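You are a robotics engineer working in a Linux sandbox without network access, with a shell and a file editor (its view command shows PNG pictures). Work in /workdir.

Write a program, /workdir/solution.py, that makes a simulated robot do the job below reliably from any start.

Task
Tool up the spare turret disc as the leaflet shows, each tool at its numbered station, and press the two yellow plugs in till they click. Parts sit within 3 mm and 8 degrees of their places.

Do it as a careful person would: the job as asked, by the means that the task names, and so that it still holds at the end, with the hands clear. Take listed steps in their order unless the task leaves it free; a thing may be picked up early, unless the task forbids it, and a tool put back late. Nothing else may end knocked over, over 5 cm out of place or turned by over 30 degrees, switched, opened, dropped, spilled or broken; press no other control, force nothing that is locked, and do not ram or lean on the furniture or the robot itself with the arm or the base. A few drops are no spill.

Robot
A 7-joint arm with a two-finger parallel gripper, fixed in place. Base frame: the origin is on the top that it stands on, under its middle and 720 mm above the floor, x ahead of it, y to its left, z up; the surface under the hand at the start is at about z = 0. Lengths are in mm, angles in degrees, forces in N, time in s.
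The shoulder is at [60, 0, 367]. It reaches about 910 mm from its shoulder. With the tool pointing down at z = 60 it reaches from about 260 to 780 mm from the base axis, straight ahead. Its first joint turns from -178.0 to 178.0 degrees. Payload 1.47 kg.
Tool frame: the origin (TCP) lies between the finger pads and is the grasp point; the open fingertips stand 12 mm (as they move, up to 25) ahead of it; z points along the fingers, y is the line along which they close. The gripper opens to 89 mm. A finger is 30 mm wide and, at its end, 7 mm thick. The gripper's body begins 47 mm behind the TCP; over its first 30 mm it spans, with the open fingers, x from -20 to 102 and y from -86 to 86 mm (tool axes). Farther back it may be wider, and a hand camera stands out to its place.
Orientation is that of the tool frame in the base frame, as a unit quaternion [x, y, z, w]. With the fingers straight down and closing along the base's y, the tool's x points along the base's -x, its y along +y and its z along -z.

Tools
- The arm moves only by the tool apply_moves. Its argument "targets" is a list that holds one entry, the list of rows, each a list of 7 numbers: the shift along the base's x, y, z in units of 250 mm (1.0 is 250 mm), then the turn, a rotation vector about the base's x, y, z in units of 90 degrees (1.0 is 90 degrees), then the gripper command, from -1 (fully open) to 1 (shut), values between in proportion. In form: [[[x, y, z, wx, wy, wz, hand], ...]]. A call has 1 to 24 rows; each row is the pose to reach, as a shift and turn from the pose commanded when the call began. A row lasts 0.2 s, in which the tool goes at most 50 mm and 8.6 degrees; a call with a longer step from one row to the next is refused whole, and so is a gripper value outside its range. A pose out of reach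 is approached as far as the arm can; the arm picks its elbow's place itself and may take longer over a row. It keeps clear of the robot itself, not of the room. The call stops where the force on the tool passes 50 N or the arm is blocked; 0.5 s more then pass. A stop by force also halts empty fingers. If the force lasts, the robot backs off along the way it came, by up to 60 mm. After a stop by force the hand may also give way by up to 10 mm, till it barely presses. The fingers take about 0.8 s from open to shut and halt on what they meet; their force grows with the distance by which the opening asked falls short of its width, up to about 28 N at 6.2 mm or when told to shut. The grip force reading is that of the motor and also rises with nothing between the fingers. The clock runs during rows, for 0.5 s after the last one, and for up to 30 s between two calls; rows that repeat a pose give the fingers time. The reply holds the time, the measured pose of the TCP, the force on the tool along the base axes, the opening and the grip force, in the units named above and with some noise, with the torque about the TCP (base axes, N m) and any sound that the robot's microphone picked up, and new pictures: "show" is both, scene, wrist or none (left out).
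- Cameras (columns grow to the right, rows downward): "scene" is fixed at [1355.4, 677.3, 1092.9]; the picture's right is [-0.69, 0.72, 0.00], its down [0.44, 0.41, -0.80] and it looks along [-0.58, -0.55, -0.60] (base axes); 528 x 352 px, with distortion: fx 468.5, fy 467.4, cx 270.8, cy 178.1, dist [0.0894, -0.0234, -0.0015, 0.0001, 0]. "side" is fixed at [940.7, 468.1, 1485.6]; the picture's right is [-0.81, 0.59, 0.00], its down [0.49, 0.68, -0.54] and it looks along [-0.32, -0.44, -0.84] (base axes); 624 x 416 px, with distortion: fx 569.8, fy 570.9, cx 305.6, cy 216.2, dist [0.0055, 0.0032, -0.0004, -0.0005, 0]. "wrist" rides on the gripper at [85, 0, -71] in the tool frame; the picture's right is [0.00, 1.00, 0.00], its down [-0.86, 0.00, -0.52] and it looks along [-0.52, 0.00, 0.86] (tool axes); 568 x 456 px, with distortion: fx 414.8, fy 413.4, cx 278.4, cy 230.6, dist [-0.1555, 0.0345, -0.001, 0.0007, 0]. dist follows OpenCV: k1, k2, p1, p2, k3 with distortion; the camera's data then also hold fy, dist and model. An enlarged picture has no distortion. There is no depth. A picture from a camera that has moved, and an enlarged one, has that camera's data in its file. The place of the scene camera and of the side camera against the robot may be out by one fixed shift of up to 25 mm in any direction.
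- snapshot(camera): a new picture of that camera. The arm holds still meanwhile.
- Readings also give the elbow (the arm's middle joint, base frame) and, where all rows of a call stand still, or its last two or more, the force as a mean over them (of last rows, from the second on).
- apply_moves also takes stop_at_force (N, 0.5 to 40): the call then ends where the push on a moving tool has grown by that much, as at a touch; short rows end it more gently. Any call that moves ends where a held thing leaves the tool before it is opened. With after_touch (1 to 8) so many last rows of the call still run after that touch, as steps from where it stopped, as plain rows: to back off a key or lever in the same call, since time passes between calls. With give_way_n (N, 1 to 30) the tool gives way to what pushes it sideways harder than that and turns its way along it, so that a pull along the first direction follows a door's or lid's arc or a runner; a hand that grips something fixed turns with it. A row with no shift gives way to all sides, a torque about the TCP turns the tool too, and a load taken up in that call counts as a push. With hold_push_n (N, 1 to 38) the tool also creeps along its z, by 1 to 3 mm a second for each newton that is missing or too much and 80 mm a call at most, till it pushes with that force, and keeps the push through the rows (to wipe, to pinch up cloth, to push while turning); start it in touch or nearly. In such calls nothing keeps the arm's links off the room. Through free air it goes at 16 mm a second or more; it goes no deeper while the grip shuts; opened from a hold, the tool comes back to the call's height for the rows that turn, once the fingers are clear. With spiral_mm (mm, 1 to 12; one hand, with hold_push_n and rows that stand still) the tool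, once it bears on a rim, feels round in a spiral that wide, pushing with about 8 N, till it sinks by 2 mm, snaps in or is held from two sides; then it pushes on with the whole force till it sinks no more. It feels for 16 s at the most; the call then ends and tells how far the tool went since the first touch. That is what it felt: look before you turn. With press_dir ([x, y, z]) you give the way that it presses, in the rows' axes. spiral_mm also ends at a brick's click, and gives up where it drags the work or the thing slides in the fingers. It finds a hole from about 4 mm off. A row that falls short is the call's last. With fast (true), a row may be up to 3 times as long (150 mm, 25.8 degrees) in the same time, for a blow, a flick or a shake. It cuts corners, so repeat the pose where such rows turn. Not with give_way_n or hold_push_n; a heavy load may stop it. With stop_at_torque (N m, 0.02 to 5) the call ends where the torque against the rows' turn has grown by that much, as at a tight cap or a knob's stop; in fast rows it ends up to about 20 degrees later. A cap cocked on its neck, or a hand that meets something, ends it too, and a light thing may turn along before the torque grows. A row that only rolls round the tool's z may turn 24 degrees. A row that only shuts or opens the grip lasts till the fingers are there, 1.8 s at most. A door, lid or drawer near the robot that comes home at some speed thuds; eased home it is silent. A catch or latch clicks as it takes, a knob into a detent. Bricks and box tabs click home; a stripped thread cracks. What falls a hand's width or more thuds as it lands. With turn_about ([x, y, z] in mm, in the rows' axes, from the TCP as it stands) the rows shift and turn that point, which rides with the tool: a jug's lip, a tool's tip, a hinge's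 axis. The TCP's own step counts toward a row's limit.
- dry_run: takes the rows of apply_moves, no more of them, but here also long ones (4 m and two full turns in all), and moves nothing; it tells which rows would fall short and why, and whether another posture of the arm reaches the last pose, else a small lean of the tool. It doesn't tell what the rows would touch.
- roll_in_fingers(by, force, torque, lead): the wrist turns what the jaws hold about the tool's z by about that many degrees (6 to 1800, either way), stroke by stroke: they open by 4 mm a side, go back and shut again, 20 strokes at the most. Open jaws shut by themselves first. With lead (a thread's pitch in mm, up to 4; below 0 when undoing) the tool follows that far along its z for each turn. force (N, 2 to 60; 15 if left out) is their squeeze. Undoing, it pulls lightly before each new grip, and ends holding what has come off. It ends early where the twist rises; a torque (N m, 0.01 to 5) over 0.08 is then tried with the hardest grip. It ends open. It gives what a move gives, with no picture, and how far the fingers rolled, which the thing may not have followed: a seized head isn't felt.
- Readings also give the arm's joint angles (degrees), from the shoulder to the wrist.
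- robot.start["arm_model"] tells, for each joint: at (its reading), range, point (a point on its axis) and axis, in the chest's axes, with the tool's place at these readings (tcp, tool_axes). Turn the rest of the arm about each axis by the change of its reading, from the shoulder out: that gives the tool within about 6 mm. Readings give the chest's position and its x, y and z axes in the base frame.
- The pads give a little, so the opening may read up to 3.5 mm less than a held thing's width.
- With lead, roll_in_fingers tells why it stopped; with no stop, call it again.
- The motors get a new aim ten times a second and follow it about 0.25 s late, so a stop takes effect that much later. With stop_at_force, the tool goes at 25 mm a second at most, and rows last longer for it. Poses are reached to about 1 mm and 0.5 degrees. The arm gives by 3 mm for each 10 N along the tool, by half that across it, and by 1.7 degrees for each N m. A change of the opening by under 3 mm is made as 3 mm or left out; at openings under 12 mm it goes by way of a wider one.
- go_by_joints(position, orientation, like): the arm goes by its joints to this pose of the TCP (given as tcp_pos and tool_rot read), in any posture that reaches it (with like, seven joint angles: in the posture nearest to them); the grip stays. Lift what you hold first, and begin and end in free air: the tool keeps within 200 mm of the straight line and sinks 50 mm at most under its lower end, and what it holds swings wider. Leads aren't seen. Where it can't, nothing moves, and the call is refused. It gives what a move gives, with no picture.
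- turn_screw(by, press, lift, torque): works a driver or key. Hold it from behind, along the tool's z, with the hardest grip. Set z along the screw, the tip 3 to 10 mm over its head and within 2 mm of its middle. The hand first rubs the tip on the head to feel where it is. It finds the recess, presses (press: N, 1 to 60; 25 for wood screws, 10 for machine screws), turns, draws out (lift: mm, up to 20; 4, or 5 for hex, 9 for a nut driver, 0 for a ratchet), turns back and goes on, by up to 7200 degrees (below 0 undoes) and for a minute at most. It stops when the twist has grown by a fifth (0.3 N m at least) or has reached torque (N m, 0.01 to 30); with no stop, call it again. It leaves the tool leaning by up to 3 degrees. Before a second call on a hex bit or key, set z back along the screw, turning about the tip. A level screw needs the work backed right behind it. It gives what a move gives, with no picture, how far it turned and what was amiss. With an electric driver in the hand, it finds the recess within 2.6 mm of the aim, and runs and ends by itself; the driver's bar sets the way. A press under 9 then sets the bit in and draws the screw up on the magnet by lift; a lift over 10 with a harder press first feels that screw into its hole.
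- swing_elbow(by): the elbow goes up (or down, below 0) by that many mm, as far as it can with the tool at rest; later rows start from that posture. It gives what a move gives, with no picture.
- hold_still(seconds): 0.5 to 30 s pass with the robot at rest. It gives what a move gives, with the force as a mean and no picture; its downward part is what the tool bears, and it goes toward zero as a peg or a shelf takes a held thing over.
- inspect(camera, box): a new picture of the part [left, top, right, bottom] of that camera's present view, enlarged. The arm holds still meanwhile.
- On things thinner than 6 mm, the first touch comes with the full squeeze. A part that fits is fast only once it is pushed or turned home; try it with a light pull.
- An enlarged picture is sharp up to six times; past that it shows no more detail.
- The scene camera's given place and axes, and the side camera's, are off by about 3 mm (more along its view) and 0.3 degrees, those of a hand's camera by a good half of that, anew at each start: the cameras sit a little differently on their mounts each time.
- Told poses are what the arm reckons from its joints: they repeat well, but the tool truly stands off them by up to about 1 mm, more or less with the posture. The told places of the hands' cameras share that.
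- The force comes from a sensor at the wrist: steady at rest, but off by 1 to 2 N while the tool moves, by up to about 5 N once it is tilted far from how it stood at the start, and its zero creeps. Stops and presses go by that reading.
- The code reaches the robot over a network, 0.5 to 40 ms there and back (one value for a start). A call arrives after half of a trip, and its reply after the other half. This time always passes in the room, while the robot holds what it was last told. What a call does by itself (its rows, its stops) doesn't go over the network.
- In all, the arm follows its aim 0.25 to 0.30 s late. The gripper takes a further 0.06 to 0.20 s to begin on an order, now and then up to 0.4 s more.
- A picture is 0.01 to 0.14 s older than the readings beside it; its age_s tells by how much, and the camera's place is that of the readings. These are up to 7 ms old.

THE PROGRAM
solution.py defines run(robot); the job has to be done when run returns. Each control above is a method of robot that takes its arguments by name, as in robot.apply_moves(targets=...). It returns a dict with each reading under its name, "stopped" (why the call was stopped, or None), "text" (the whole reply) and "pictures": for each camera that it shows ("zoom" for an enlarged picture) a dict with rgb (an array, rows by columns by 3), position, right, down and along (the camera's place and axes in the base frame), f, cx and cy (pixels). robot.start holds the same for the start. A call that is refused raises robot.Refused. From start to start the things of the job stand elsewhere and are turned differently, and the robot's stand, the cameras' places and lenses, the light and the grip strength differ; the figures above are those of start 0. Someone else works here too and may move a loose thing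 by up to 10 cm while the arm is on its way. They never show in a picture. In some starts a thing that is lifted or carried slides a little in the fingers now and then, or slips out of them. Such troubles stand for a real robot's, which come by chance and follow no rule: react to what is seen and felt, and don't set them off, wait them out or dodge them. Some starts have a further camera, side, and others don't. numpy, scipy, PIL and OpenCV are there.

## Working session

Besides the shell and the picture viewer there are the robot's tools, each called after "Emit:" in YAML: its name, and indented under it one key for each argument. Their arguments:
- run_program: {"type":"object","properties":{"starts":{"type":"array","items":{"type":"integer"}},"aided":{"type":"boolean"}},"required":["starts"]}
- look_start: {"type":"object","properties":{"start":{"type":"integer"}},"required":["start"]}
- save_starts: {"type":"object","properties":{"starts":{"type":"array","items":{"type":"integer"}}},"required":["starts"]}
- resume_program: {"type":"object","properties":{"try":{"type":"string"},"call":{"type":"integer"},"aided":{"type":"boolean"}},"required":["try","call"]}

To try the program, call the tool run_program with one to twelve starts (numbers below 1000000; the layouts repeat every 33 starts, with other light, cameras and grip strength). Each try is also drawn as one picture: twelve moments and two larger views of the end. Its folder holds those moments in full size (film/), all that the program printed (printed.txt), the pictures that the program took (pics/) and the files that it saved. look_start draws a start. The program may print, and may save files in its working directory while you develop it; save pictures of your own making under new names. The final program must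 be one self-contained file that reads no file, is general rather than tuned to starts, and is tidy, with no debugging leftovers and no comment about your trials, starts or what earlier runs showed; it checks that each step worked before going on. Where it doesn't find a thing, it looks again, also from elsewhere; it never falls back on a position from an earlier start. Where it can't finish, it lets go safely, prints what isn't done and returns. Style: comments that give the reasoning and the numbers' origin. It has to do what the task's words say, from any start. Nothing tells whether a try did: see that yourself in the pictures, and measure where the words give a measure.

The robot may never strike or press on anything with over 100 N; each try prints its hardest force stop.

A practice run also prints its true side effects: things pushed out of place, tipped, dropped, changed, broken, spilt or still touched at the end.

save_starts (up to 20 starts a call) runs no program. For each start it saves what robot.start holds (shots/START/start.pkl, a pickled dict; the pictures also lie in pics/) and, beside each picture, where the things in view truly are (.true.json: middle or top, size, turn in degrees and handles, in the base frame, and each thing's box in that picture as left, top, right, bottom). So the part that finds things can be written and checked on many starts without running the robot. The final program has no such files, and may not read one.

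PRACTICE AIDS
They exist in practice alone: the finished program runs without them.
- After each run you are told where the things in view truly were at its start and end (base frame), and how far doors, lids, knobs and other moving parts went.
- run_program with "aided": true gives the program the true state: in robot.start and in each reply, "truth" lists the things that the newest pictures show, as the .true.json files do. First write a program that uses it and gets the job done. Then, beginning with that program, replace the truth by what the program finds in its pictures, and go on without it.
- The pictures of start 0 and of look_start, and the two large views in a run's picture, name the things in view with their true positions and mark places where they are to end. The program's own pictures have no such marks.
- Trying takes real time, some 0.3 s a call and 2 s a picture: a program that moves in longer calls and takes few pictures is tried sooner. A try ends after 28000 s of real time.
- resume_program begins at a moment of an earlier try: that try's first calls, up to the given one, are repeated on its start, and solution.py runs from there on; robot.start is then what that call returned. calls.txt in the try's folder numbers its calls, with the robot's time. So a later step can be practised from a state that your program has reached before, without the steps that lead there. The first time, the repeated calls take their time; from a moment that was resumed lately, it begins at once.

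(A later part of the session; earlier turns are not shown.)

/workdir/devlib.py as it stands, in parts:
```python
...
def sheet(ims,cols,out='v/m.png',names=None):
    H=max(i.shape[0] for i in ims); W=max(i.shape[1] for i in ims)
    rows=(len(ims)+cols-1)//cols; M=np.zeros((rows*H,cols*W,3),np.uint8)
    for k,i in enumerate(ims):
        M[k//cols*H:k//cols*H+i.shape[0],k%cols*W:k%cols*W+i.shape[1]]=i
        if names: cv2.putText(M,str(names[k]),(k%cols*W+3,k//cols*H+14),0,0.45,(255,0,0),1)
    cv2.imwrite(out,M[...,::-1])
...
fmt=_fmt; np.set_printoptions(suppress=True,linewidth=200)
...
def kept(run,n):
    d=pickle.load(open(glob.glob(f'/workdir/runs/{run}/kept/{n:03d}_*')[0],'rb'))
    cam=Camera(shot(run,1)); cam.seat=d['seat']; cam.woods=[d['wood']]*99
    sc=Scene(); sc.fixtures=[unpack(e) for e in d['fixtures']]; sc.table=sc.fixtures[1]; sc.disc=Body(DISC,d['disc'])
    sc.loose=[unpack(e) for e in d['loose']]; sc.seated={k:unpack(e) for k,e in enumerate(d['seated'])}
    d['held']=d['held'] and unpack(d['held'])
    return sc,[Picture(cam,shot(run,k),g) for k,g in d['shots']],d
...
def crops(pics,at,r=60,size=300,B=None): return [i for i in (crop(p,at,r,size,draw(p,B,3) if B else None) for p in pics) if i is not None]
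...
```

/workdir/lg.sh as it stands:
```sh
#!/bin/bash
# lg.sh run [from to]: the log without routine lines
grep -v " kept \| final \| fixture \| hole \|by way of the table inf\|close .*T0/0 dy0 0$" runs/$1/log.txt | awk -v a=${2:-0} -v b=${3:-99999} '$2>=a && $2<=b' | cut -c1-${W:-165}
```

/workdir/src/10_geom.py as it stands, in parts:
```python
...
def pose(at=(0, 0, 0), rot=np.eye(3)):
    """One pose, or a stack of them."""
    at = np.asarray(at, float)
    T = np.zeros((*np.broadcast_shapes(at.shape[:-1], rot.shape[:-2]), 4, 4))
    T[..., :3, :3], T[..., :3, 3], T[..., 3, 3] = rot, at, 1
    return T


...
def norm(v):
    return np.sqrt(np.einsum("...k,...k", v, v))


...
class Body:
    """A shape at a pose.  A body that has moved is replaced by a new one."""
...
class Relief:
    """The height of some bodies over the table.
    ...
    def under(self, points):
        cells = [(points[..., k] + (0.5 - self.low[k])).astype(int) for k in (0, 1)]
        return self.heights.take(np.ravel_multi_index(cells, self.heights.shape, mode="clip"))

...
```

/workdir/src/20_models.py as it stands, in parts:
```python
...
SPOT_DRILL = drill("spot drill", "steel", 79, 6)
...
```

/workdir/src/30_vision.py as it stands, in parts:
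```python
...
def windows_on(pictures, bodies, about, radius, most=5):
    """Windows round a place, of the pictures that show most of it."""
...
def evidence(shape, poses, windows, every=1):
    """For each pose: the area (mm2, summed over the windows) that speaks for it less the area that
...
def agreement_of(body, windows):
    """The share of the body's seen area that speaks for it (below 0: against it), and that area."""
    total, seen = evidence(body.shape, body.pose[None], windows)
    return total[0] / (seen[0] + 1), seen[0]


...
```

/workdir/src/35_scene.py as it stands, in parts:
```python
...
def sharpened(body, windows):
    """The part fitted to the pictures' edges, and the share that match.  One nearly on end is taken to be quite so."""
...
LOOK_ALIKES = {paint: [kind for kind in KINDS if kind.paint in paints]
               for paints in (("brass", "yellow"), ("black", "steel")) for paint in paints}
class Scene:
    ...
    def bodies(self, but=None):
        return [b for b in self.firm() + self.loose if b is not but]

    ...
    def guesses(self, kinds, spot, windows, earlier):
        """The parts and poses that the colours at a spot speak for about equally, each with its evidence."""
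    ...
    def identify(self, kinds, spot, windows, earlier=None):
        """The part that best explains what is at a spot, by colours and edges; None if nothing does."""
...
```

Emit:
run_program:
  starts: [15,16,17,18,19,20,21,22,23,24]
  aided: true

```text
start 15: the program ran to its end; ended at 766 s after 439 calls; force stops 1, the hardest at 50 N; side effects: none; picture: runs/024_start15/film.png
truly, at the start (base frame, mm): round tool holder middle [486.0, 373.0, 32.0], turned -36.0 degrees; brass reducing sleeve middle [164.0, 22.0, 19.0], turned -116.0 degrees; spot drill middle [172.0, -233.0, 45.0], turned -135.0 degrees; round tool holder middle [775.0, 285.0, 32.0], turned 60.0 degrees; brass reducing sleeve middle [333.0, -258.0, 19.0], turned 92.0 degrees; twist drill middle [251.0, -153.0, 66.0], turned -135.0 degrees; round tool holder middle [287.0, 196.0, 32.0], turned -115.0 degrees; brass reducing sleeve middle [176.0, -293.0, 19.0], turned -80.0 degrees; countersink middle [298.0, -310.0, 44.0], turned -134.0 degrees; round tool holder middle [779.0, 150.0, 32.0], turned -63.0 degrees; brass reducing sleeve middle [-3.0, -262.0, 19.0], turned -101.0 degrees; thread tap middle [211.0, -193.0, 56.0], turned -135.0 degrees; square turning holder middle [666.0, 97.0, 18.0], turned -129.0 degrees; square turning holder middle [415.0, 264.0, 35.0], turned -90.0 degrees; yellow blanking plug middle [607.0, 197.0, 39.0], turned -135.0 degrees; yellow blanking plug middle [653.0, 243.0, 39.0], turned -135.0 degrees
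truly, at the end (base frame, mm): round tool holder middle [438.0, -84.0, 52.0], turned -67.0 degrees; brass reducing sleeve middle [438.0, -84.0, 77.0], turned -158.0 degrees; spot drill middle [311.0, 42.0, 96.0], turned -44.0 degrees; round tool holder middle [311.0, 43.0, 52.0], turned -43.0 degrees; brass reducing sleeve middle [312.0, -85.0, 77.0], turned 148.0 degrees; twist drill middle [312.0, -84.0, 117.0], turned -105.0 degrees; round tool holder middle [311.0, -85.0, 52.0], turned 110.0 degrees; brass reducing sleeve middle [439.0, 42.0, 77.0], turned -39.0 degrees; countersink middle [438.0, -84.0, 100.0], turned -94.0 degrees; round tool holder middle [439.0, 43.0, 52.0], turned -111.0 degrees; brass reducing sleeve middle [311.0, 43.0, 77.0], turned 24.0 degrees; thread tap middle [438.0, 42.0, 107.0], turned -43.0 degrees; square turning holder middle [480.0, -21.0, 53.0], turned -1.0 degrees; square turning holder middle [270.0, -21.0, 53.0], turned -180.0 degrees; yellow blanking plug middle [375.0, -111.0, 53.0], turned -171.0 degrees; yellow blanking plug middle [375.0, 69.0, 53.0], turned -146.0 degrees
round holder at station 3: the round holder is no longer where it was
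The disc is tooled up.

start 16: the program ran to its end; ended at 908 s after 555 calls; force stops 0; side effects: none; picture: runs/024_start16/film.png
truly, at the start (base frame, mm): round tool holder middle [380.0, -455.0, 32.0], turned -171.0 degrees; brass reducing sleeve middle [209.0, -141.0, 19.0], turned -117.0 degrees; spot drill middle [-93.0, -286.0, 45.0], turned 180.0 degrees; round tool holder middle [396.0, -88.0, 32.0], turned -139.0 degrees; brass reducing sleeve middle [-98.0, -482.0, 19.0], turned -19.0 degrees; twist drill middle [19.0, -286.0, 66.0], turned 180.0 degrees; round tool holder middle [549.0, -104.0, 32.0], turned -157.0 degrees; brass reducing sleeve middle [-33.0, -353.0, 19.0], turned -168.0 degrees; countersink middle [13.0, -465.0, 44.0], turned -111.0 degrees; round tool holder middle [714.0, -268.0, 32.0], turned 159.0 degrees; brass reducing sleeve middle [-185.0, -374.0, 19.0], turned -52.0 degrees; thread tap middle [-37.0, -286.0, 56.0], turned 180.0 degrees; square turning holder middle [463.0, -464.0, 33.0], turned 156.0 degrees; square turning holder middle [364.0, -6.0, 33.0], turned 84.0 degrees; yellow blanking plug middle [518.0, -290.0, 39.0], turned 180.0 degrees; yellow blanking plug middle [584.0, -290.0, 39.0], turned 180.0 degrees
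truly, at the end (base frame, mm): round tool holder middle [290.0, -280.0, 52.0], turned 168.0 degrees; brass reducing sleeve middle [290.0, -280.0, 77.0], turned -72.0 degrees; spot drill middle [-93.0, -286.0, 45.0], turned 180.0 degrees; round tool holder middle [110.0, -280.0, 52.0], turned 17.0 degrees; brass reducing sleeve middle [200.0, -369.0, 77.0], turned 14.0 degrees; twist drill middle [110.0, -280.0, 117.0], turned -156.0 degrees; round tool holder middle [200.0, -370.0, 52.0], turned 134.0 degrees; brass reducing sleeve middle [110.0, -280.0, 77.0], turned -137.0 degrees; countersink middle [200.0, -370.0, 100.0], turned 39.0 degrees; round tool holder middle [200.0, -190.0, 52.0], turned -90.0 degrees; brass reducing sleeve middle [201.0, -190.0, 77.0], turned 1.0 degrees; thread tap middle [290.0, -279.0, 107.0], turned -88.0 degrees; square turning holder middle [274.0, -354.0, 53.0], turned -45.0 degrees; square turning holder middle [125.0, -206.0, 53.0], turned 135.0 degrees; yellow blanking plug middle [136.0, -344.0, 53.0], turned 135.0 degrees; yellow blanking plug middle [264.0, -216.0, 53.0], turned 163.0 degrees
countersink at station 5: the countersink slipped out of the fingers
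spot drill at station 1: the spot drill is no longer where it was
spot drill at station 1: the spot drill is no longer where it was
spot drill at station 1: the spot drill is no longer where it was
spot drill at station 1: the spot drill is no longer where it was
spot drill at station 1: the spot drill is no longer where it was
spot drill at station 1: the hand can't get at the spot drill
Not done: spot drill at station 1

start 17: the program ran to its end; ended at 617 s after 383 calls; force stops 1, the hardest at 51 N; side effects: none; picture: runs/024_start17/film.png
truly, at the start (base frame, mm): round tool holder middle [645.0, -140.0, 32.0], turned 48.0 degrees; brass reducing sleeve middle [-107.0, -147.0, 19.0], turned -104.0 degrees; spot drill middle [-43.0, -286.0, 45.0], turned 180.0 degrees; round tool holder middle [729.0, -251.0, 32.0], turned -23.0 degrees; brass reducing sleeve middle [61.0, -445.0, 19.0], turned -150.0 degrees; twist drill middle [69.0, -286.0, 66.0], turned 180.0 degrees; round tool holder middle [544.0, -385.0, 32.0], turned -55.0 degrees; brass reducing sleeve middle [-52.0, -392.0, 19.0], turned 166.0 degrees; countersink middle [194.0, -433.0, 44.0], turned 162.0 degrees; round tool holder middle [669.0, -465.0, 32.0], turned -75.0 degrees; brass reducing sleeve middle [-99.0, -214.0, 25.0], turned 180.0 degrees; thread tap middle [13.0, -286.0, 56.0], turned 180.0 degrees; square turning holder middle [488.0, -59.0, 33.0], turned -114.0 degrees; square turning holder middle [302.0, -109.0, 33.0], turned 157.0 degrees; yellow blanking plug middle [568.0, -290.0, 39.0], turned 180.0 degrees; yellow blanking plug middle [634.0, -290.0, 39.0], turned 180.0 degrees
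truly, at the end (base frame, mm): round tool holder middle [250.0, -370.0, 52.0], turned 32.0 degrees; brass reducing sleeve middle [340.0, -280.0, 77.0], turned -84.0 degrees; spot drill middle [250.0, -190.0, 96.0], turned -91.0 degrees; round tool holder middle [160.0, -280.0, 52.0], turned -99.0 degrees; brass reducing sleeve middle [251.0, -370.0, 77.0], turned -121.0 degrees; twist drill middle [161.0, -280.0, 117.0], turned -173.0 degrees; round tool holder middle [340.0, -280.0, 52.0], turned -90.0 degrees; brass reducing sleeve middle [250.0, -190.0, 77.0], turned -125.0 degrees; countersink middle [251.0, -370.0, 100.0], turned 177.0 degrees; round tool holder middle [250.0, -190.0, 52.0], turned 17.0 degrees; brass reducing sleeve middle [160.0, -280.0, 77.0], turned -136.0 degrees; thread tap middle [340.0, -280.0, 107.0], turned -83.0 degrees; square turning holder middle [324.0, -354.0, 53.0], turned -45.0 degrees; square turning holder middle [176.0, -206.0, 53.0], turned 135.0 degrees; yellow blanking plug middle [186.0, -344.0, 53.0], turned 129.0 degrees; yellow blanking plug middle [314.0, -216.0, 53.0], turned 157.0 degrees
The disc is tooled up.

start 18: the program ran to its end; ended at 854 s after 513 calls; force stops 0; side effects: none; picture: runs/024_start18/film.png
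truly, at the start (base frame, mm): round tool holder middle [431.0, -101.0, 20.0], turned -147.0 degrees; brass reducing sleeve middle [377.0, -52.0, 12.0], turned 21.0 degrees; spot drill middle [7.0, -236.0, 45.0], turned 180.0 degrees; round tool holder middle [560.0, -7.0, 32.0], turned 41.0 degrees; brass reducing sleeve middle [7.0, -284.0, 19.0], turned 31.0 degrees; twist drill middle [119.0, -236.0, 66.0], turned 180.0 degrees; round tool holder middle [699.0, -101.0, 32.0], turned -64.0 degrees; brass reducing sleeve middle [96.0, -275.0, 20.0], turned 167.0 degrees; countersink middle [105.0, -337.0, 44.0], turned -144.0 degrees; round tool holder middle [684.0, -160.0, 38.0], turned 180.0 degrees; brass reducing sleeve middle [166.0, -325.0, 12.0], turned 88.0 degrees; thread tap middle [63.0, -236.0, 56.0], turned 180.0 degrees; square turning holder middle [490.0, -359.0, 18.0], turned -34.0 degrees; square turning holder middle [759.0, -250.0, 33.0], turned 139.0 degrees; yellow blanking plug middle [618.0, -240.0, 39.0], turned 180.0 degrees; yellow blanking plug middle [684.0, -240.0, 39.0], turned 180.0 degrees
truly, at the end (base frame, mm): round tool holder middle [210.0, -230.0, 52.0], turned -113.0 degrees; brass reducing sleeve middle [299.0, -140.0, 77.0], turned 60.0 degrees; spot drill middle [299.0, -140.0, 96.0], turned -92.0 degrees; round tool holder middle [390.0, -230.0, 52.0], turned -170.0 degrees; brass reducing sleeve middle [299.0, -320.0, 77.0], turned 52.0 degrees; twist drill middle [210.0, -231.0, 117.0], turned -171.0 degrees; round tool holder middle [300.0, -320.0, 52.0], turned 139.0 degrees; brass reducing sleeve middle [210.0, -231.0, 77.0], turned -164.0 degrees; countersink middle [299.0, -320.0, 100.0], turned -129.0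 degrees; round tool holder middle [300.0, -140.0, 52.0], turned 165.0 degrees; brass reducing sleeve middle [390.0, -230.0, 77.0], turned 100.0 degrees; thread tap middle [390.0, -231.0, 107.0], turned 34.0 degrees; square turning holder middle [374.0, -304.0, 53.0], turned -45.0 degrees; square turning holder middle [226.0, -156.0, 53.0], turned 135.0 degrees; yellow blanking plug middle [236.0, -294.0, 53.0], turned 146.0 degrees; yellow blanking plug middle [364.0, -167.0, 53.0], turned 162.0 degrees
square holder at station 6: the fingers did not get hold of the square holder
The disc is tooled up.

start 19: the program ran to its end; ended at 698 s after 413 calls; force stops 0; side effects: none; picture: runs/024_start19/film.png
truly, at the start (base frame, mm): round tool holder middle [496.0, -81.0, 32.0], turned 87.0 degrees; brass reducing sleeve middle [-143.0, -274.0, 19.0], turned 177.0 degrees; spot drill middle [7.0, -286.0, 45.0], turned 180.0 degrees; round tool holder middle [528.0, -445.0, 32.0], turned -139.0 degrees; twist drill middle [119.0, -286.0, 66.0], turned 180.0 degrees; round tool holder middle [680.0, -351.0, 32.0], turned 111.0 degrees; brass reducing sleeve middle [45.0, -384.0, 19.0], turned -8.0 degrees; countersink middle [128.0, -361.0, 44.0], turned 114.0 degrees; round tool holder middle [383.0, -105.0, 32.0], turned 78.0 degrees; thread tap middle [63.0, -286.0, 56.0], turned 180.0 degrees; square turning holder middle [287.0, -86.0, 33.0], turned 80.0 degrees; square turning holder middle [346.0, -451.0, 33.0], turned 14.0 degrees; yellow blanking plug middle [618.0, -290.0, 39.0], turned 180.0 degrees; yellow blanking plug middle [684.0, -290.0, 39.0], turned 180.0 degrees; leaflet middle [411.0, -621.0, 133.0], turned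 -177.0 degrees
truly, at the end (base frame, mm): round tool holder middle [390.0, -280.0, 52.0], turned 0.0 degrees; brass reducing sleeve middle [300.0, -371.0, 77.0], turned -120.0 degrees; spot drill middle [299.0, -190.0, 96.0], turned -108.0 degrees; round tool holder middle [300.0, -370.0, 52.0], turned -125.0 degrees; brass reducing sleeve middle [390.0, -281.0, 77.0], turned -134.0 degrees; twist drill middle [210.0, -280.0, 117.0], turned -161.0 degrees; round tool holder middle [300.0, -190.0, 52.0], turned 7.0 degrees; brass reducing sleeve middle [299.0, -190.0, 77.0], turned 40.0 degrees; countersink middle [300.0, -371.0, 100.0], turned 140.0 degrees; round tool holder middle [210.0, -280.0, 52.0], turned -147.0 degrees; brass reducing sleeve middle [210.0, -280.0, 77.0], turned -46.0 degrees; thread tap middle [390.0, -280.0, 107.0], turned -83.0 degrees; square turning holder middle [374.0, -354.0, 53.0], turned -44.0 degrees; square turning holder middle [226.0, -206.0, 53.0], turned 135.0 degrees; yellow blanking plug middle [236.0, -344.0, 53.0], turned 154.0 degrees; yellow blanking plug middle [363.0, -216.0, 53.0], turned 179.0 degrees
square holder at station 2: the square holder is no longer where it was
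The disc is tooled up.

start 20: the program ran to its end; ended at 826 s after 492 calls; force stops 1, the hardest at 50 N; side effects: none; picture: runs/024_start20/film.png
truly, at the start (base frame, mm): round tool holder middle [812.0, 294.0, 32.0], turned -135.0 degrees; brass reducing sleeve middle [344.0, -110.0, 19.0], turned 26.0 degrees; round tool holder middle [604.0, 31.0, 32.0], turned 112.0 degrees; brass reducing sleeve middle [222.0, 75.0, 19.0], turned -63.0 degrees; twist drill middle [286.0, -47.0, 66.0], turned -135.0 degrees; round tool holder middle [290.0, 257.0, 32.0], turned -108.0 degrees; round tool holder middle [408.0, 390.0, 32.0], turned 141.0 degrees; thread tap middle [247.0, -87.0, 56.0], turned -135.0 degrees; square turning holder middle [762.0, 119.0, 33.0], turned 117.0 degrees; square turning holder middle [672.0, 521.0, 33.0], turned 10.0 degrees; yellow blanking plug middle [642.0, 303.0, 39.0], turned -135.0 degrees; yellow blanking plug middle [689.0, 349.0, 39.0], turned -135.0 degrees
truly, at the end (base frame, mm): round tool holder middle [474.0, 148.0, 52.0], turned 125.0 degrees; brass reducing sleeve middle [474.0, 148.0, 77.0], turned 61.0 degrees; spot drill middle [346.0, 148.0, 96.0], turned -32.0 degrees; round tool holder middle [347.0, 21.0, 52.0], turned 89.0 degrees; brass reducing sleeve middle [474.0, 21.0, 77.0], turned -123.0 degrees; twist drill middle [346.0, 21.0, 117.0], turned -126.0 degrees; round tool holder middle [474.0, 22.0, 52.0], turned -145.0 degrees; brass reducing sleeve middle [346.0, 148.0, 77.0], turned 152.0 degrees; countersink middle [474.0, 21.0, 100.0], turned -106.0 degrees; round tool holder middle [347.0, 148.0, 52.0], turned 120.0 degrees; brass reducing sleeve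 middle [346.0, 21.0, 77.0], turned 10.0 degrees; thread tap middle [474.0, 148.0, 107.0], turned -46.0 degrees; square turning holder middle [305.0, 85.0, 53.0], turned -180.0 degrees; square turning holder middle [515.0, 85.0, 53.0], turned 0.0 degrees; yellow blanking plug middle [410.0, 175.0, 53.0], turned -137.0 degrees; yellow blanking plug middle [410.0, -5.0, 53.0], turned -166.0 degrees
Not done: spot drill at station 1

start 21: the program ran to its end; ended at 676 s after 410 calls; force stops 0; side effects: none; picture: runs/024_start21/film.png
truly, at the start (base frame, mm): round tool holder middle [386.0, -392.0, 32.0], turned 48.0 degrees; brass reducing sleeve middle [254.0, -50.0, 19.0], turned -139.0 degrees; spot drill middle [-43.0, -236.0, 45.0], turned 180.0 degrees; round tool holder middle [436.0, -160.0, 38.0], turned 80.0 degrees; brass reducing sleeve middle [17.0, -278.0, 19.0], turned 30.0 degrees; twist drill middle [69.0, -236.0, 66.0], turned 180.0 degrees; round tool holder middle [423.0, -16.0, 32.0], turned -76.0 degrees; brass reducing sleeve middle [-189.0, -187.0, 19.0], turned -135.0 degrees; countersink middle [92.0, -322.0, 44.0], turned 1.0 degrees; round tool holder middle [458.0, -342.0, 32.0], turned 29.0 degrees; brass reducing sleeve middle [161.0, -54.0, 19.0], turned 116.0 degrees; thread tap middle [13.0, -236.0, 56.0], turned 180.0 degrees; square turning holder middle [616.0, -38.0, 33.0], turned 142.0 degrees; square turning holder middle [474.0, -26.0, 33.0], turned 85.0 degrees; yellow blanking plug middle [568.0, -240.0, 39.0], turned 180.0 degrees; yellow blanking plug middle [634.0, -240.0, 39.0], turned 180.0 degrees
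truly, at the end (base frame, mm): round tool holder middle [250.0, -140.0, 52.0], turned 79.0 degrees; brass reducing sleeve middle [340.0, -230.0, 77.0], turned -170.0 degrees; spot drill middle [250.0, -140.0, 96.0], turned -100.0 degrees; round tool holder middle [340.0, -230.0, 52.0], turned 23.0 degrees; brass reducing sleeve middle [159.0, -230.0, 77.0], turned 52.0 degrees; twist drill middle [159.0, -230.0, 117.0], turned -138.0 degrees; round tool holder middle [160.0, -230.0, 52.0], turned -13.0 degrees; brass reducing sleeve middle [250.0, -319.0, 77.0], turned -47.0 degrees; countersink middle [250.0, -319.0, 100.0], turned 32.0 degrees; round tool holder middle [250.0, -320.0, 52.0], turned -25.0 degrees; brass reducing sleeve middle [250.0, -140.0, 77.0], turned 36.0 degrees; thread tap middle [340.0, -230.0, 107.0], turned -95.0 degrees; square turning holder middle [176.0, -156.0, 53.0], turned 134.0 degrees; square turning holder middle [324.0, -304.0, 53.0], turned -45.0 degrees; yellow blanking plug middle [186.0, -294.0, 53.0], turned 148.0 degrees; yellow blanking plug middle [314.0, -166.0, 53.0], turned 168.0 degrees
The disc is tooled up.

start 22: the program ran to its end; ended at 810 s after 491 calls; force stops 1, the hardest at 50 N; side effects: none; picture: runs/024_start22/film.png
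truly, at the start (base frame, mm): round tool holder middle [555.0, -330.0, 32.0], turned 118.0 degrees; brass reducing sleeve middle [154.0, -87.0, 19.0], turned -67.0 degrees; round tool holder middle [592.0, -95.0, 32.0], turned 172.0 degrees; brass reducing sleeve middle [63.0, -164.0, 25.0], turned 180.0 degrees; twist drill middle [119.0, -236.0, 66.0], turned 180.0 degrees; round tool holder middle [321.0, 12.0, 32.0], turned 146.0 degrees; brass reducing sleeve middle [107.0, -323.0, 19.0], turned -151.0 degrees; countersink middle [-90.0, -336.0, 44.0], turned -134.0 degrees; round tool holder middle [666.0, -299.0, 32.0], turned -45.0 degrees; brass reducing sleeve middle [49.0, -344.0, 19.0], turned 80.0 degrees; thread tap middle [63.0, -236.0, 56.0], turned 180.0 degrees; square turning holder middle [564.0, -415.0, 33.0], turned 9.0 degrees; square turning holder middle [530.0, -10.0, 33.0], turned -76.0 degrees; yellow blanking plug middle [618.0, -240.0, 39.0], turned 180.0 degrees; yellow blanking plug middle [684.0, -240.0, 39.0], turned 180.0 degrees; leaflet middle [496.0, -590.0, 133.0], turned 175.0 degrees
truly, at the end (base frame, mm): round tool holder middle [210.0, -230.0, 52.0], turned 166.0 degrees; brass reducing sleeve middle [300.0, -320.0, 77.0], turned 176.0 degrees; spot drill middle [299.0, -140.0, 96.0], turned -93.0 degrees; round tool holder middle [390.0, -230.0, 52.0], turned -110.0 degrees; brass reducing sleeve middle [210.0, -230.0, 77.0], turned -159.0 degrees; twist drill middle [210.0, -230.0, 117.0], turned -164.0 degrees; round tool holder middle [300.0, -320.0, 52.0], turned 126.0 degrees; brass reducing sleeve middle [389.0, -231.0, 77.0], turned -108.0 degrees; countersink middle [299.0, -319.0, 100.0], turned -74.0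 degrees; round tool holder middle [300.0, -140.0, 52.0], turned -154.0 degrees; brass reducing sleeve middle [299.0, -140.0, 77.0], turned 140.0 degrees; thread tap middle [389.0, -231.0, 107.0], turned -74.0 degrees; square turning holder middle [374.0, -304.0, 53.0], turned -45.0 degrees; square turning holder middle [225.0, -156.0, 53.0], turned 138.0 degrees; yellow blanking plug middle [236.0, -294.0, 53.0], turned 146.0 degrees; yellow blanking plug middle [364.0, -167.0, 53.0], turned 171.0 degrees
round holder at station 3: the fingers did not get hold of the round holder
Not done: spot drill at station 1

start 23: the program ran to its end; ended at 911 s after 544 calls; force stops 0; side effects: none; picture: runs/024_start23/film.png
truly, at the start (base frame, mm): round tool holder middle [284.0, 193.0, 32.0], turned 22.0 degrees; brass reducing sleeve middle [386.0, 258.0, 19.0], turned -123.0 degrees; spot drill middle [207.0, -127.0, 45.0], turned -135.0 degrees; round tool holder middle [664.0, 102.0, 32.0], turned 77.0 degrees; brass reducing sleeve middle [269.0, -125.0, 19.0], turned 90.0 degrees; twist drill middle [286.0, -47.0, 66.0], turned -135.0 degrees; round tool holder middle [582.0, 492.0, 32.0], turned -46.0 degrees; brass reducing sleeve middle [182.0, -256.0, 19.0], turned 4.0 degrees; countersink middle [352.0, -135.0, 44.0], turned 23.0 degrees; round tool holder middle [756.0, 409.0, 32.0], turned -125.0 degrees; brass reducing sleeve middle [306.0, -15.0, 20.0], turned 52.0 degrees; thread tap middle [247.0, -87.0, 56.0], turned -135.0 degrees; square turning holder middle [468.0, 421.0, 33.0], turned 144.0 degrees; square turning holder middle [782.0, 186.0, 33.0], turned 20.0 degrees; yellow blanking plug middle [642.0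, 303.0, 39.0], turned -135.0 degrees; yellow blanking plug middle [689.0, 349.0, 39.0], turned -135.0 degrees
truly, at the end (base frame, mm): round tool holder middle [474.0, 22.0, 52.0], turned 51.0 degrees; brass reducing sleeve middle [473.0, 22.0, 77.0], turned -164.0 degrees; spot drill middle [346.0, 148.0, 96.0], turned -34.0 degrees; round tool holder middle [347.0, 149.0, 52.0], turned 105.0 degrees; brass reducing sleeve middle [347.0, 22.0, 77.0], turned 162.0 degrees; twist drill middle [347.0, 22.0, 117.0], turned -117.0 degrees; round tool holder middle [347.0, 22.0, 52.0], turned -3.0 degrees; brass reducing sleeve middle [346.0, 148.0, 77.0], turned 103.0 degrees; countersink middle [473.0, 22.0, 100.0], turned -150.0 degrees; round tool holder middle [474.0, 148.0, 52.0], turned 129.0 degrees; brass reducing sleeve middle [474.0, 148.0, 77.0], turned 24.0 degrees; thread tap middle [474.0, 148.0, 107.0], turned -46.0 degrees; square turning holder middle [305.0, 85.0, 53.0], turned 180.0 degrees; square turning holder middle [515.0, 85.0, 53.0], turned 0.0 degrees; yellow blanking plug middle [410.0, -5.0, 53.0], turned -154.0 degrees; yellow blanking plug middle [410.0, 175.0, 53.0], turned -135.0 degrees
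round holder at station 7: the round holder slipped out of the fingers
sleeve at station 3: the sleeve slipped out of the fingers
Not done: spot drill at station 1

start 24: the program ran to its end; ended at 792 s after 470 calls; force stops 0; side effects: none; picture: runs/024_start24/film.png
truly, at the start (base frame, mm): round tool holder middle [475.0, -112.0, 32.0], turned -123.0 degrees; brass reducing sleeve middle [90.0, -476.0, 19.0], turned 120.0 degrees; spot drill middle [7.0, -286.0, 45.0], turned 180.0 degrees; round tool holder middle [621.0, -155.0, 32.0], turned -88.0 degrees; twist drill middle [119.0, -286.0, 66.0], turned 180.0 degrees; round tool holder middle [791.0, -215.0, 32.0], turned -86.0 degrees; countersink middle [-12.0, -479.0, 44.0], turned 170.0 degrees; round tool holder middle [369.0, -68.0, 32.0], turned -67.0 degrees; brass reducing sleeve middle [107.0, -415.0, 19.0], turned -169.0 degrees; thread tap middle [63.0, -286.0, 56.0], turned 180.0 degrees; square turning holder middle [632.0, -453.0, 33.0], turned 28.0 degrees; square turning holder middle [619.0, -29.0, 33.0], turned 140.0 degrees; yellow blanking plug middle [618.0, -290.0, 39.0], turned 180.0 degrees; yellow blanking plug middle [684.0, -290.0, 39.0], turned 180.0 degrees
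truly, at the end (base frame, mm): round tool holder middle [210.0, -280.0, 52.0], turned -161.0 degrees; brass reducing sleeve middle [389.0, -280.0, 77.0], turned 169.0 degrees; spot drill middle [300.0, -190.0, 96.0], turned -91.0 degrees; round tool holder middle [300.0, -190.0, 52.0], turned -5.0 degrees; brass reducing sleeve middle [300.0, -370.0, 77.0], turned -134.0 degrees; twist drill middle [210.0, -280.0, 117.0], turned 158.0 degrees; round tool holder middle [390.0, -280.0, 52.0], turned -145.0 degrees; brass reducing sleeve middle [210.0, -280.0, 77.0], turned -120.0 degrees; countersink middle [300.0, -370.0, 100.0], turned -157.0 degrees; round tool holder middle [300.0, -370.0, 52.0], turned -70.0 degrees; brass reducing sleeve middle [300.0, -190.0, 77.0], turned -139.0 degrees; thread tap middle [389.0, -280.0, 107.0], turned 179.0 degrees; square turning holder middle [374.0, -354.0, 53.0], turned -45.0 degrees; square turning holder middle [225.0, -206.0, 53.0], turned 136.0 degrees; yellow blanking plug middle [236.0, -344.0, 53.0], turned 143.0 degrees; yellow blanking plug middle [364.0, -217.0, 53.0], turned 171.0 degrees
round holder at station 5: the round holder is no longer where it was
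The disc is tooled up.
```

```bash
cd /workdir; for s in 16 20 22 23; do echo "=== $s"; t=$(grep -m1 "==== spot" runs/024_start$s/log.txt | awk '{print $2}'); awk -v a=$t '$2>=a' runs/024_start$s/log.txt | grep "spot\|kept.*\(hover\|after\|final\)\|after \|hover \|left " | head -16 | cut -c1-150; grep "final spot" runs/024_start$s/log.txt; done; grep -h "final spot" runs/02[34]*/log.txt | awk '{printf $8" "}'
```

```text
=== 16
343  564.5 kept 78 after pics [114]
343  564.5 after True 0.81 370.82 brass [200.0, -369.0, 77.0] y14 T0 round [200.0, -370.0, 52.0] y134 T0 counte[200.0, -370.0, 100.0] y39 T0
343  564.5 ==== spot drill at station 1
348  572.5     close spot drill [ -93 -286   45] e[-0.0 0.8 0.3] T0/0 dy0 (354.07 0.47 0.46)
351  580.3 kept 80 hover pics [117]
351  580.3 hover [-0.5 -1.7 -0.0] 0.31 0.16 357.64 spot d[-93.0, -286.0, 45.0] y180 T0
351  580.3 TROUBLE the spot drill is no longer where it was
352  581.9 ==== spot drill at station 1
356  586.8     close spot drill [ -93 -286   45] e[0.2 0.7 0.8] T0/0 dy0 (356.30 0.48 0.48)
358  592.8 kept 82 hover pics [120]
358  592.8 hover [0.1 0.2 0.0] 0.33 0.06 370.42 spot d[-93.0, -286.0, 45.0] y180 T0
358  592.8 TROUBLE the spot drill is no longer where it was
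359  594.4 ==== spot drill at station 1
363  598.6     close spot drill [ -93 -286   45] e[0.3 0.7 0.7] T0/0 dy0 (373.92 0.51 0.53)
365  604.4 kept 84 hover pics [123]
365  604.4 hover [0.1 0.0 0.0] 0.39 0.09 358.63 spot d[-93.0, -286.0, 45.0] y180 T0
=== 20
307  521.9 kept 71 after pics [103]
307  521.9 after True 0.77 514.76 brass [474.0, 21.0, 77.0] y-123 T0 round [474.0, 22.0, 52.0] y-145 T0 counte[474.0, 21.0, 100.0] y-106 T0
307  521.9 ==== spot drill at station 1
311  526.9     close spot drill [ 207 -127   45] e[0.3 -0.2 0.9] T0/0 dy0 (626.85 0.75 0.46)
313  530.6 kept 73 hover pics [106]
313  530.6 hover [-0.3 0.0 0.0] 0.44 0.78 394.74 spot d[207.0, -127.0, 45.0] y-135 T0
323  548.0 left 4.40 spot d[345.0, 147.0, 144.0] y-32 T0 brass [347.0, 148.0, 77.0] y151 T0 round [347.0, 148.0, 52.0] y120 T0
326  550.9 kept 76 after pics [109]
326  550.9 after False 0.76 251.94 spot d[346.0, 148.0, 96.0] y-32 T0 brass [346.0, 148.0, 77.0] y152 T0 round [347.0, 148.0, 52.0] y120 T0
330  555.5     close WRONG sleeve for spot drill [346 148  96] e[0.2 0.3 -19.0] T0/0 dy0 0
330  555.5 ==== spot drill at station 1
355  589.7     search WRONG sleeve for spot drill [346 148  96] e[0.2 0.3 -19.0] T0/0 dy0 0
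355  589.7 ==== spot drill at station 1
379  625.7     search WRONG sleeve for spot drill [346 148  96] e[0.2 0.3 -19.0] T0/0 dy0 0
379  625.7 ==== spot drill at station 1
386  646.8 kept 81 hover pics [138]
=== 22
318  526.5 kept 72 after pics [104]
318  526.5 after True 0.73 517.98 brass [300.0, -320.0, 77.0] y176 T0 round [300.0, -320.0, 52.0] y126 T0 counte[299.0, -319.0, 100.0] y-74 T0
318  526.5 ==== spot drill at station 1
322  532.0     close spot drill [   7 -236   45] e[-0.8 0.8 -0.1] T0/0 dy0 (592.68 0.78 0.66)
324  537.7 kept 74 hover pics [107]
324  537.7 hover [0.5 -0.2 0.0] 0.58 0.71 371.44 spot d[7.0, -236.0, 45.0] y180 T0
334  554.0 left 6.79 spot d[300.0, -141.0, 145.0] y-91 T1 round [300.0, -140.0, 52.0] y-154 T0 brass [300.0, -140.0, 77.0] y138 T0
337  556.7 kept 77 after pics [110]
337  556.7 after False 0.81 226.22 spot d[299.0, -140.0, 96.0] y-93 T0 round [300.0, -140.0, 52.0] y-154 T0 brass [299.0, -140.0, 77.0] y140 T0
341  561.6     close WRONG sleeve for spot drill [ 299 -140   96] e[-0.1 0.3 -19.0] T0/0 dy0 0
341  561.6 ==== spot drill at station 1
365  594.9     search WRONG sleeve for spot drill [ 299 -140   96] e[-0.1 0.3 -19.0] T0/0 dy0 0
365  594.9 ==== spot drill at station 1
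389  636.2     search WRONG sleeve for spot drill [ 299 -140   96] e[-0.1 0.3 -19.0] T0/0 dy0 0
389  636.2 ==== spot drill at station 1
395  658.5 kept 82 hover pics [139]
=== 23
360  607.6 kept 80 after pics [117]
360  607.6 after True 0.83 356.91 round [474.0, 22.0, 52.0] y51 T0 brass [473.0, 22.0, 77.0] y-164 T0 counte[473.0, 22.0, 100.0] y-150 T0
360  607.6 ==== spot drill at station 1
364  613.3     close spot drill [ 207 -127   45] e[-0.3 0.2 0.3] T0/0 dy0 (463.49 0.54 0.45)
366  617.9 kept 82 hover pics [120]
366  617.9 hover [0.0 0.0 0.0] 0.43 0.50 401.48 spot d[207.0, -127.0, 45.0] y-135 T0
376  635.0 left 5.23 spot d[346.0, 148.0, 145.0] y-35 T1 round [347.0, 149.0, 52.0] y105 T0 brass [346.0, 149.0, 77.0] y103 T0
379  637.5 kept 85 after pics [123]
379  637.5 after False 0.80 249.92 spot d[346.0, 148.0, 96.0] y-34 T0 round [347.0, 149.0, 52.0] y105 T0 brass [346.0, 148.0, 77.0] y103 T0
383  642.1     close WRONG sleeve for spot drill [346 148  96] e[0.4 0.3 -19.0] T0/0 dy0 0
383  642.1 ==== spot drill at station 1
408  677.5     search WRONG sleeve for spot drill [346 148  96] e[0.4 0.3 -19.0] T0/0 dy0 0
408  677.5 ==== spot drill at station 1
432  713.2     search WRONG sleeve for spot drill [346 148  96] e[0.4 0.3 -19.0] T0/0 dy0 0
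432  713.2 ==== spot drill at station 1
439  738.1 kept 90 hover pics [152]
1 1 1 1 1 1 1 1 1 1 1 1 1 1 1 1 
```

```bash
cd /workdir && python3 - <<'E'
from devlib import *
ims=[]
for run,ns in (('024_start20',(74,75,76,77)),('024_start22',(75,76,77,78)),('024_start16',(79,80,82))):
    for n in ns:
        sc,pics,d=kept(run,n)
        at=[t['centre'] for t in d['truth'] if 'spot' in t['name']][0]
        B=[b for b in sc.loose+list(sc.seated.values()) if norm(b.middle-at)<50]
        if d['held'] : B+=[Body(d['held'].shape,d['tool']@d['held'].pose)]
        ims+=crops(pics,at,70,300)
sheet(ims,5)
E
for s in 20 22; do t=$(grep -m1 "==== spot" runs/024_start$s/log.txt | awk '{print $2}'); W=200 ./lg.sh 024_start$s $t $(python3 -c "print($t+35)"); done
```

```text
307  521.9 after True 0.77 514.76 brass [474.0, 21.0, 77.0] y-123 T0 round [474.0, 22.0, 52.0] y-145 T0 counte[474.0, 21.0, 100.0] y-106 T0
307  521.9 ==== spot drill at station 1
311  526.9     close spot drill [ 207 -127   45] e[0.3 -0.2 0.9] T0/0 dy0 (626.85 0.75 0.46)
311  526.9     close thread tap [247 -87  56] e[-0.2 -0.6 0.7] T0/0 dy0 (1058.51 0.86 0.62)
311  526.9 direct 1.78
311  526.9 grasp 12 [2.4 -0.0 65.8] lean 15.00 15.00 gap 30.00 30.00 short 5.66 [-44 1 1 171 20 22 10] [28 7 -0 145 -1 43 -2]
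313  530.6 hover [-0.3 0.0 0.0] 0.44 0.78 394.74 spot d[207.0, -127.0, 45.0] y-135 T0
315  535.8 gap 12.10 [0.7 0.0 -0.6]
319  542.1 held (0.67 (0.52 290.05)) choice 0 0.00 moved [0.0 0.1 -0.9] 0.17 ERR [1.1 -0.1 1.9] T0/1
321  543.4 held (0.74 (0.57 313.58)) choice 0 0.00 moved [-0.1 -0.1 -0.2] 0.18 ERR [1.2 0.3 1.6] T0/0
322  544.6 aim [-0.2 -0.7] short 4.10
323  548.0 left 4.40 spot d[345.0, 147.0, 144.0] y-32 T0 brass [347.0, 148.0, 77.0] y151 T0 round [347.0, 148.0, 52.0] y120 T0
326  550.9 after False 0.76 251.94 spot d[346.0, 148.0, 96.0] y-32 T0 brass [346.0, 148.0, 77.0] y152 T0 round [347.0, 148.0, 52.0] y120 T0
330  555.5     close MISSING round holder [347.0, 148.0, 52.0] T0
330  555.5 ==== spot drill at station 1
330  555.5 refused [-79 -38 -0 124 -0 78 -0]
318  526.5 after True 0.73 517.98 brass [300.0, -320.0, 77.0] y176 T0 round [300.0, -320.0, 52.0] y126 T0 counte[299.0, -319.0, 100.0] y-74 T0
318  526.5 ==== spot drill at station 1
322  532.0     close spot drill [   7 -236   45] e[-0.8 0.8 -0.1] T0/0 dy0 (592.68 0.78 0.66)
322  532.0     close thread tap [  63 -236   56] e[-0.7 0.7 0.6] T0/0 dy0 (1135.03 0.91 0.66)
322  532.0 direct 1.94
322  532.0 grasp 12 [3.3 0.0 61.7] lean 7.50 7.50 gap 30.00 30.00 short 7.97 [-105 6 2 167 8 14 8] [-30 -5 0 161 -0 31 -0]
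324  537.7 hover [0.5 -0.2 0.0] 0.58 0.71 371.44 spot d[7.0, -236.0, 45.0] y180 T0
326  542.6 gap 12.00 [-0.6 0.0 0.5]
330  548.5 held (0.61 (0.64 240.86)) choice 0 0.00 moved [0.2 -0.0 -0.1] 0.84 ERR [-1.0 0.3 0.2] T0/0
332  549.7 held (0.63 (0.70 213.00)) choice 0 0.00 moved [0.0 -0.0 -0.0] 0.22 ERR [-0.9 0.8 0.9] T0/1
333  550.9 aim [-0.7 -0.4] short 7.08
334  554.0 left 6.79 spot d[300.0, -141.0, 145.0] y-91 T1 round [300.0, -140.0, 52.0] y-154 T0 brass [300.0, -140.0, 77.0] y138 T0
337  556.7 after False 0.81 226.22 spot d[299.0, -140.0, 96.0] y-93 T0 round [300.0, -140.0, 52.0] y-154 T0 brass [299.0, -140.0, 77.0] y140 T0
```

View /workdir/v/m.png

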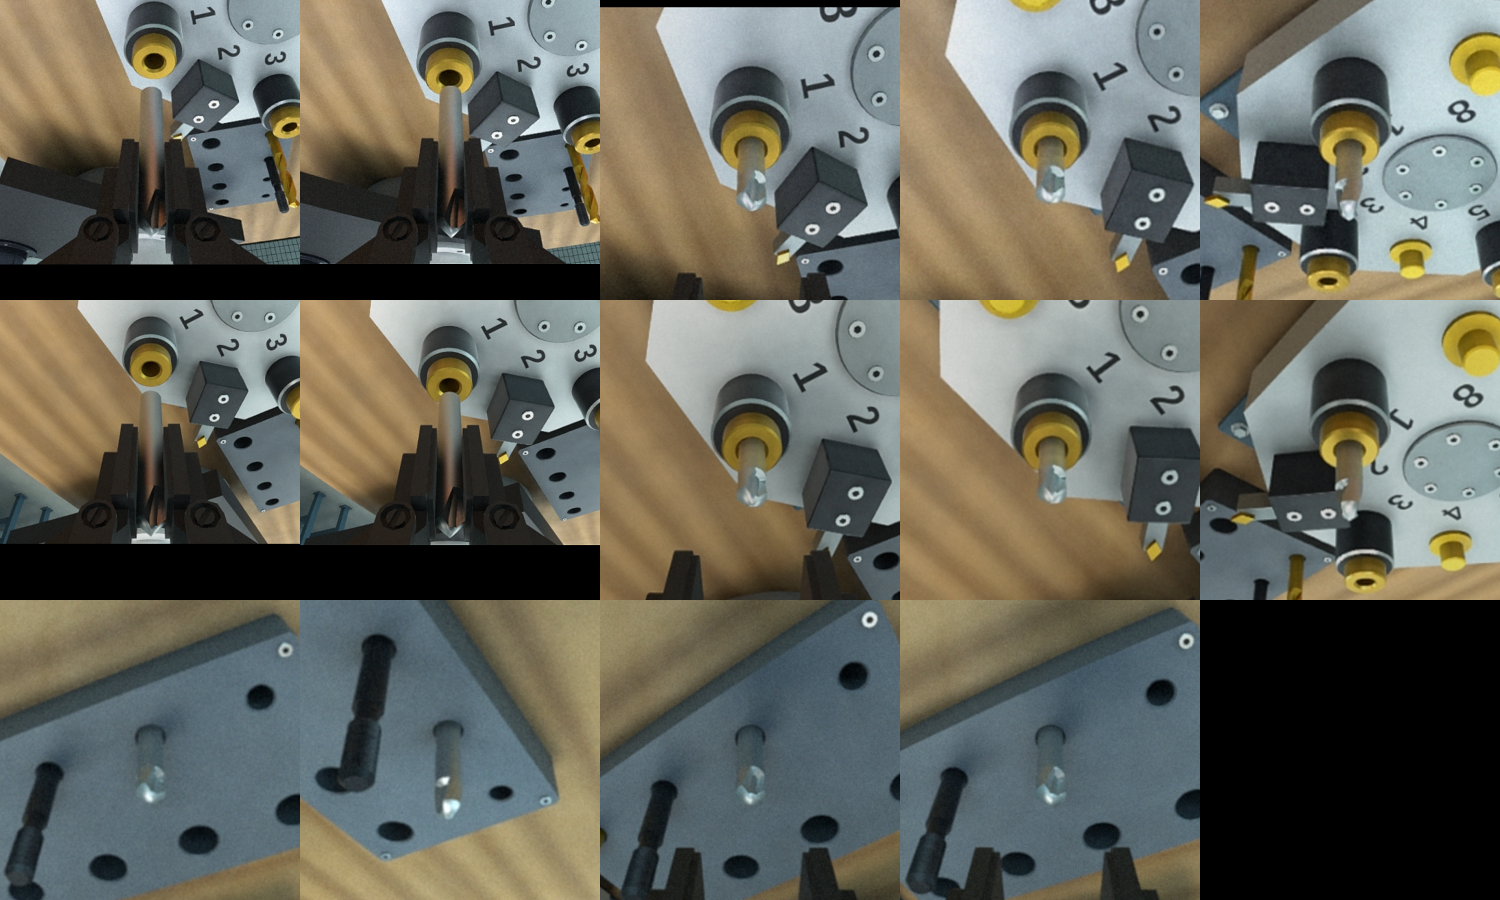

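```bash
cd /workdir && python3 - <<'E'
from devlib import *
for run,n in (('024_start20',77),('024_start22',78),('024_start23',86)):
    sc,pics,d=kept(run,n)
    e=[b for b in sc.loose if b.shape is SPOT_DRILL and norm(b.middle-d['about'])<5][0]
    W=windows_on(pics,sc.bodies(but=e),e.middle,85)
    print(run,agreement_of(e,W),[evidence(e.shape,e.pose[None],[w]) for w in W]); sc.loose.remove(e)
    for t,b in sc.guesses(LOOK_ALIKES['steel'],e.middle,W,e):
        s,m=sharpened(b,W); print('  ',b.shape.name,t,b.agreement,fmt(b.middle),fmt(b.pose[2,2]),m,fmt(s.middle),Relief(sc.fixtures).under(b.middle))
    print(sc.identify(LOOK_ALIKES['steel'],e.middle,W,e))
E
grep -h " hover \[" runs/02[34]*/log.txt | sed 's/.*hover \[[^]]*\] //' | awk '{print $1,$2,$3,($4==""?"NONE":$4)}' | awk '$2<0.45 || $1<0.3' | sort -k2 -n | head -50 | tr '\n' ';'
```

```text
024_start20 (np.float64(0.7418419072576395), np.float64(373.9531435153583)) [(array([161.94153405]), array([238.64421693])), (array([116.21442106]), array([135.30892658]))]
   countersink 453.842935020868 0.5272347835909735 [336.9 125.0 62.7] -0.01 0.1555948424569922 [339.4 124.5 62.6] 0.0
   countersink 474.4752664262021 0.4529227313682541 [333.2 122.1 67.0] -0.19 0.14134699628857747 [330.4 120.7 64.7] 0.0
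None
024_start22 (np.float64(0.7863095630110383), np.float64(321.28130963862276)) [(array([157.3973229]), array([195.22196611])), (array([96.01555285]), array([126.05934353]))]
   square holder 452.6139180689959 0.18713543512096373 [287.6 -167.7 87.0] -1.00 0.14114659347028555 [286.8 -168.3 86.6] 0.0
   square holder 391.999631159059 0.15955439098466367 [289.2 -171.9 86.0] 0.04 0.11060473867225554 [290.4 -171.6 87.3] 0.0
None
024_start23 (np.float64(0.6069515871592012), np.float64(435.7579163454226)) [(array([138.93265554]), array([266.78234849])), (array([126.15825499]), array([168.97556786]))]
   square holder 376.3369414632689 0.2185924717801311 [352.7 130.8 88.7] -1.00 0.22559742386466236 [353.2 132.1 89.5] 0.0
   countersink 347.68395558431723 0.6029638696506906 [331.6 131.1 66.4] 0.09 0.28363929870181737 [331.6 130.6 70.4] 0.0
   spot drill 343.3835603570429 0.7029218178699456 [331.7 129.6 62.3] 0.04 0.228704755042245 [334.0 130.2 63.1] 0.0
   square holder 359.2232505351817 0.1754183218018202 [332.2 134.5 89.4] -1.00 0.19690850698006732 [333.5 133.4 90.0] 0.0
   countersink 383.0572374255091 0.48423718589832815 [331.9 128.3 64.0] -0.06 0.14076954858611734 [332.5 127.0 65.1] 0.0
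   spot drill 343.915426634273 0.6686965853398087 [334.5 127.1 58.0] -0.06 0.2639146459396613 [336.2 127.7 58.4] 0.0
None
0.00 -1.00 1826.60 NONE;0.00 -0.97 1259.02 NONE;0.00 -0.96 2434.28 NONE;0.04 -0.91 1732.31 NONE;0.36 0.04 348.94 spot;0.33 0.06 370.42 spot;0.39 0.09 358.63 spot;0.31 0.11 371.36 spot;0.31 0.16 357.64 spot;0.32 0.25 372.75 spot;0.47 0.39 409.41 spot;0.63 0.41 334.28 spot;0.68 0.41 1610.55 round;0.75 0.44 1483.21 round;0.25 0.82 366.62 spot;
```

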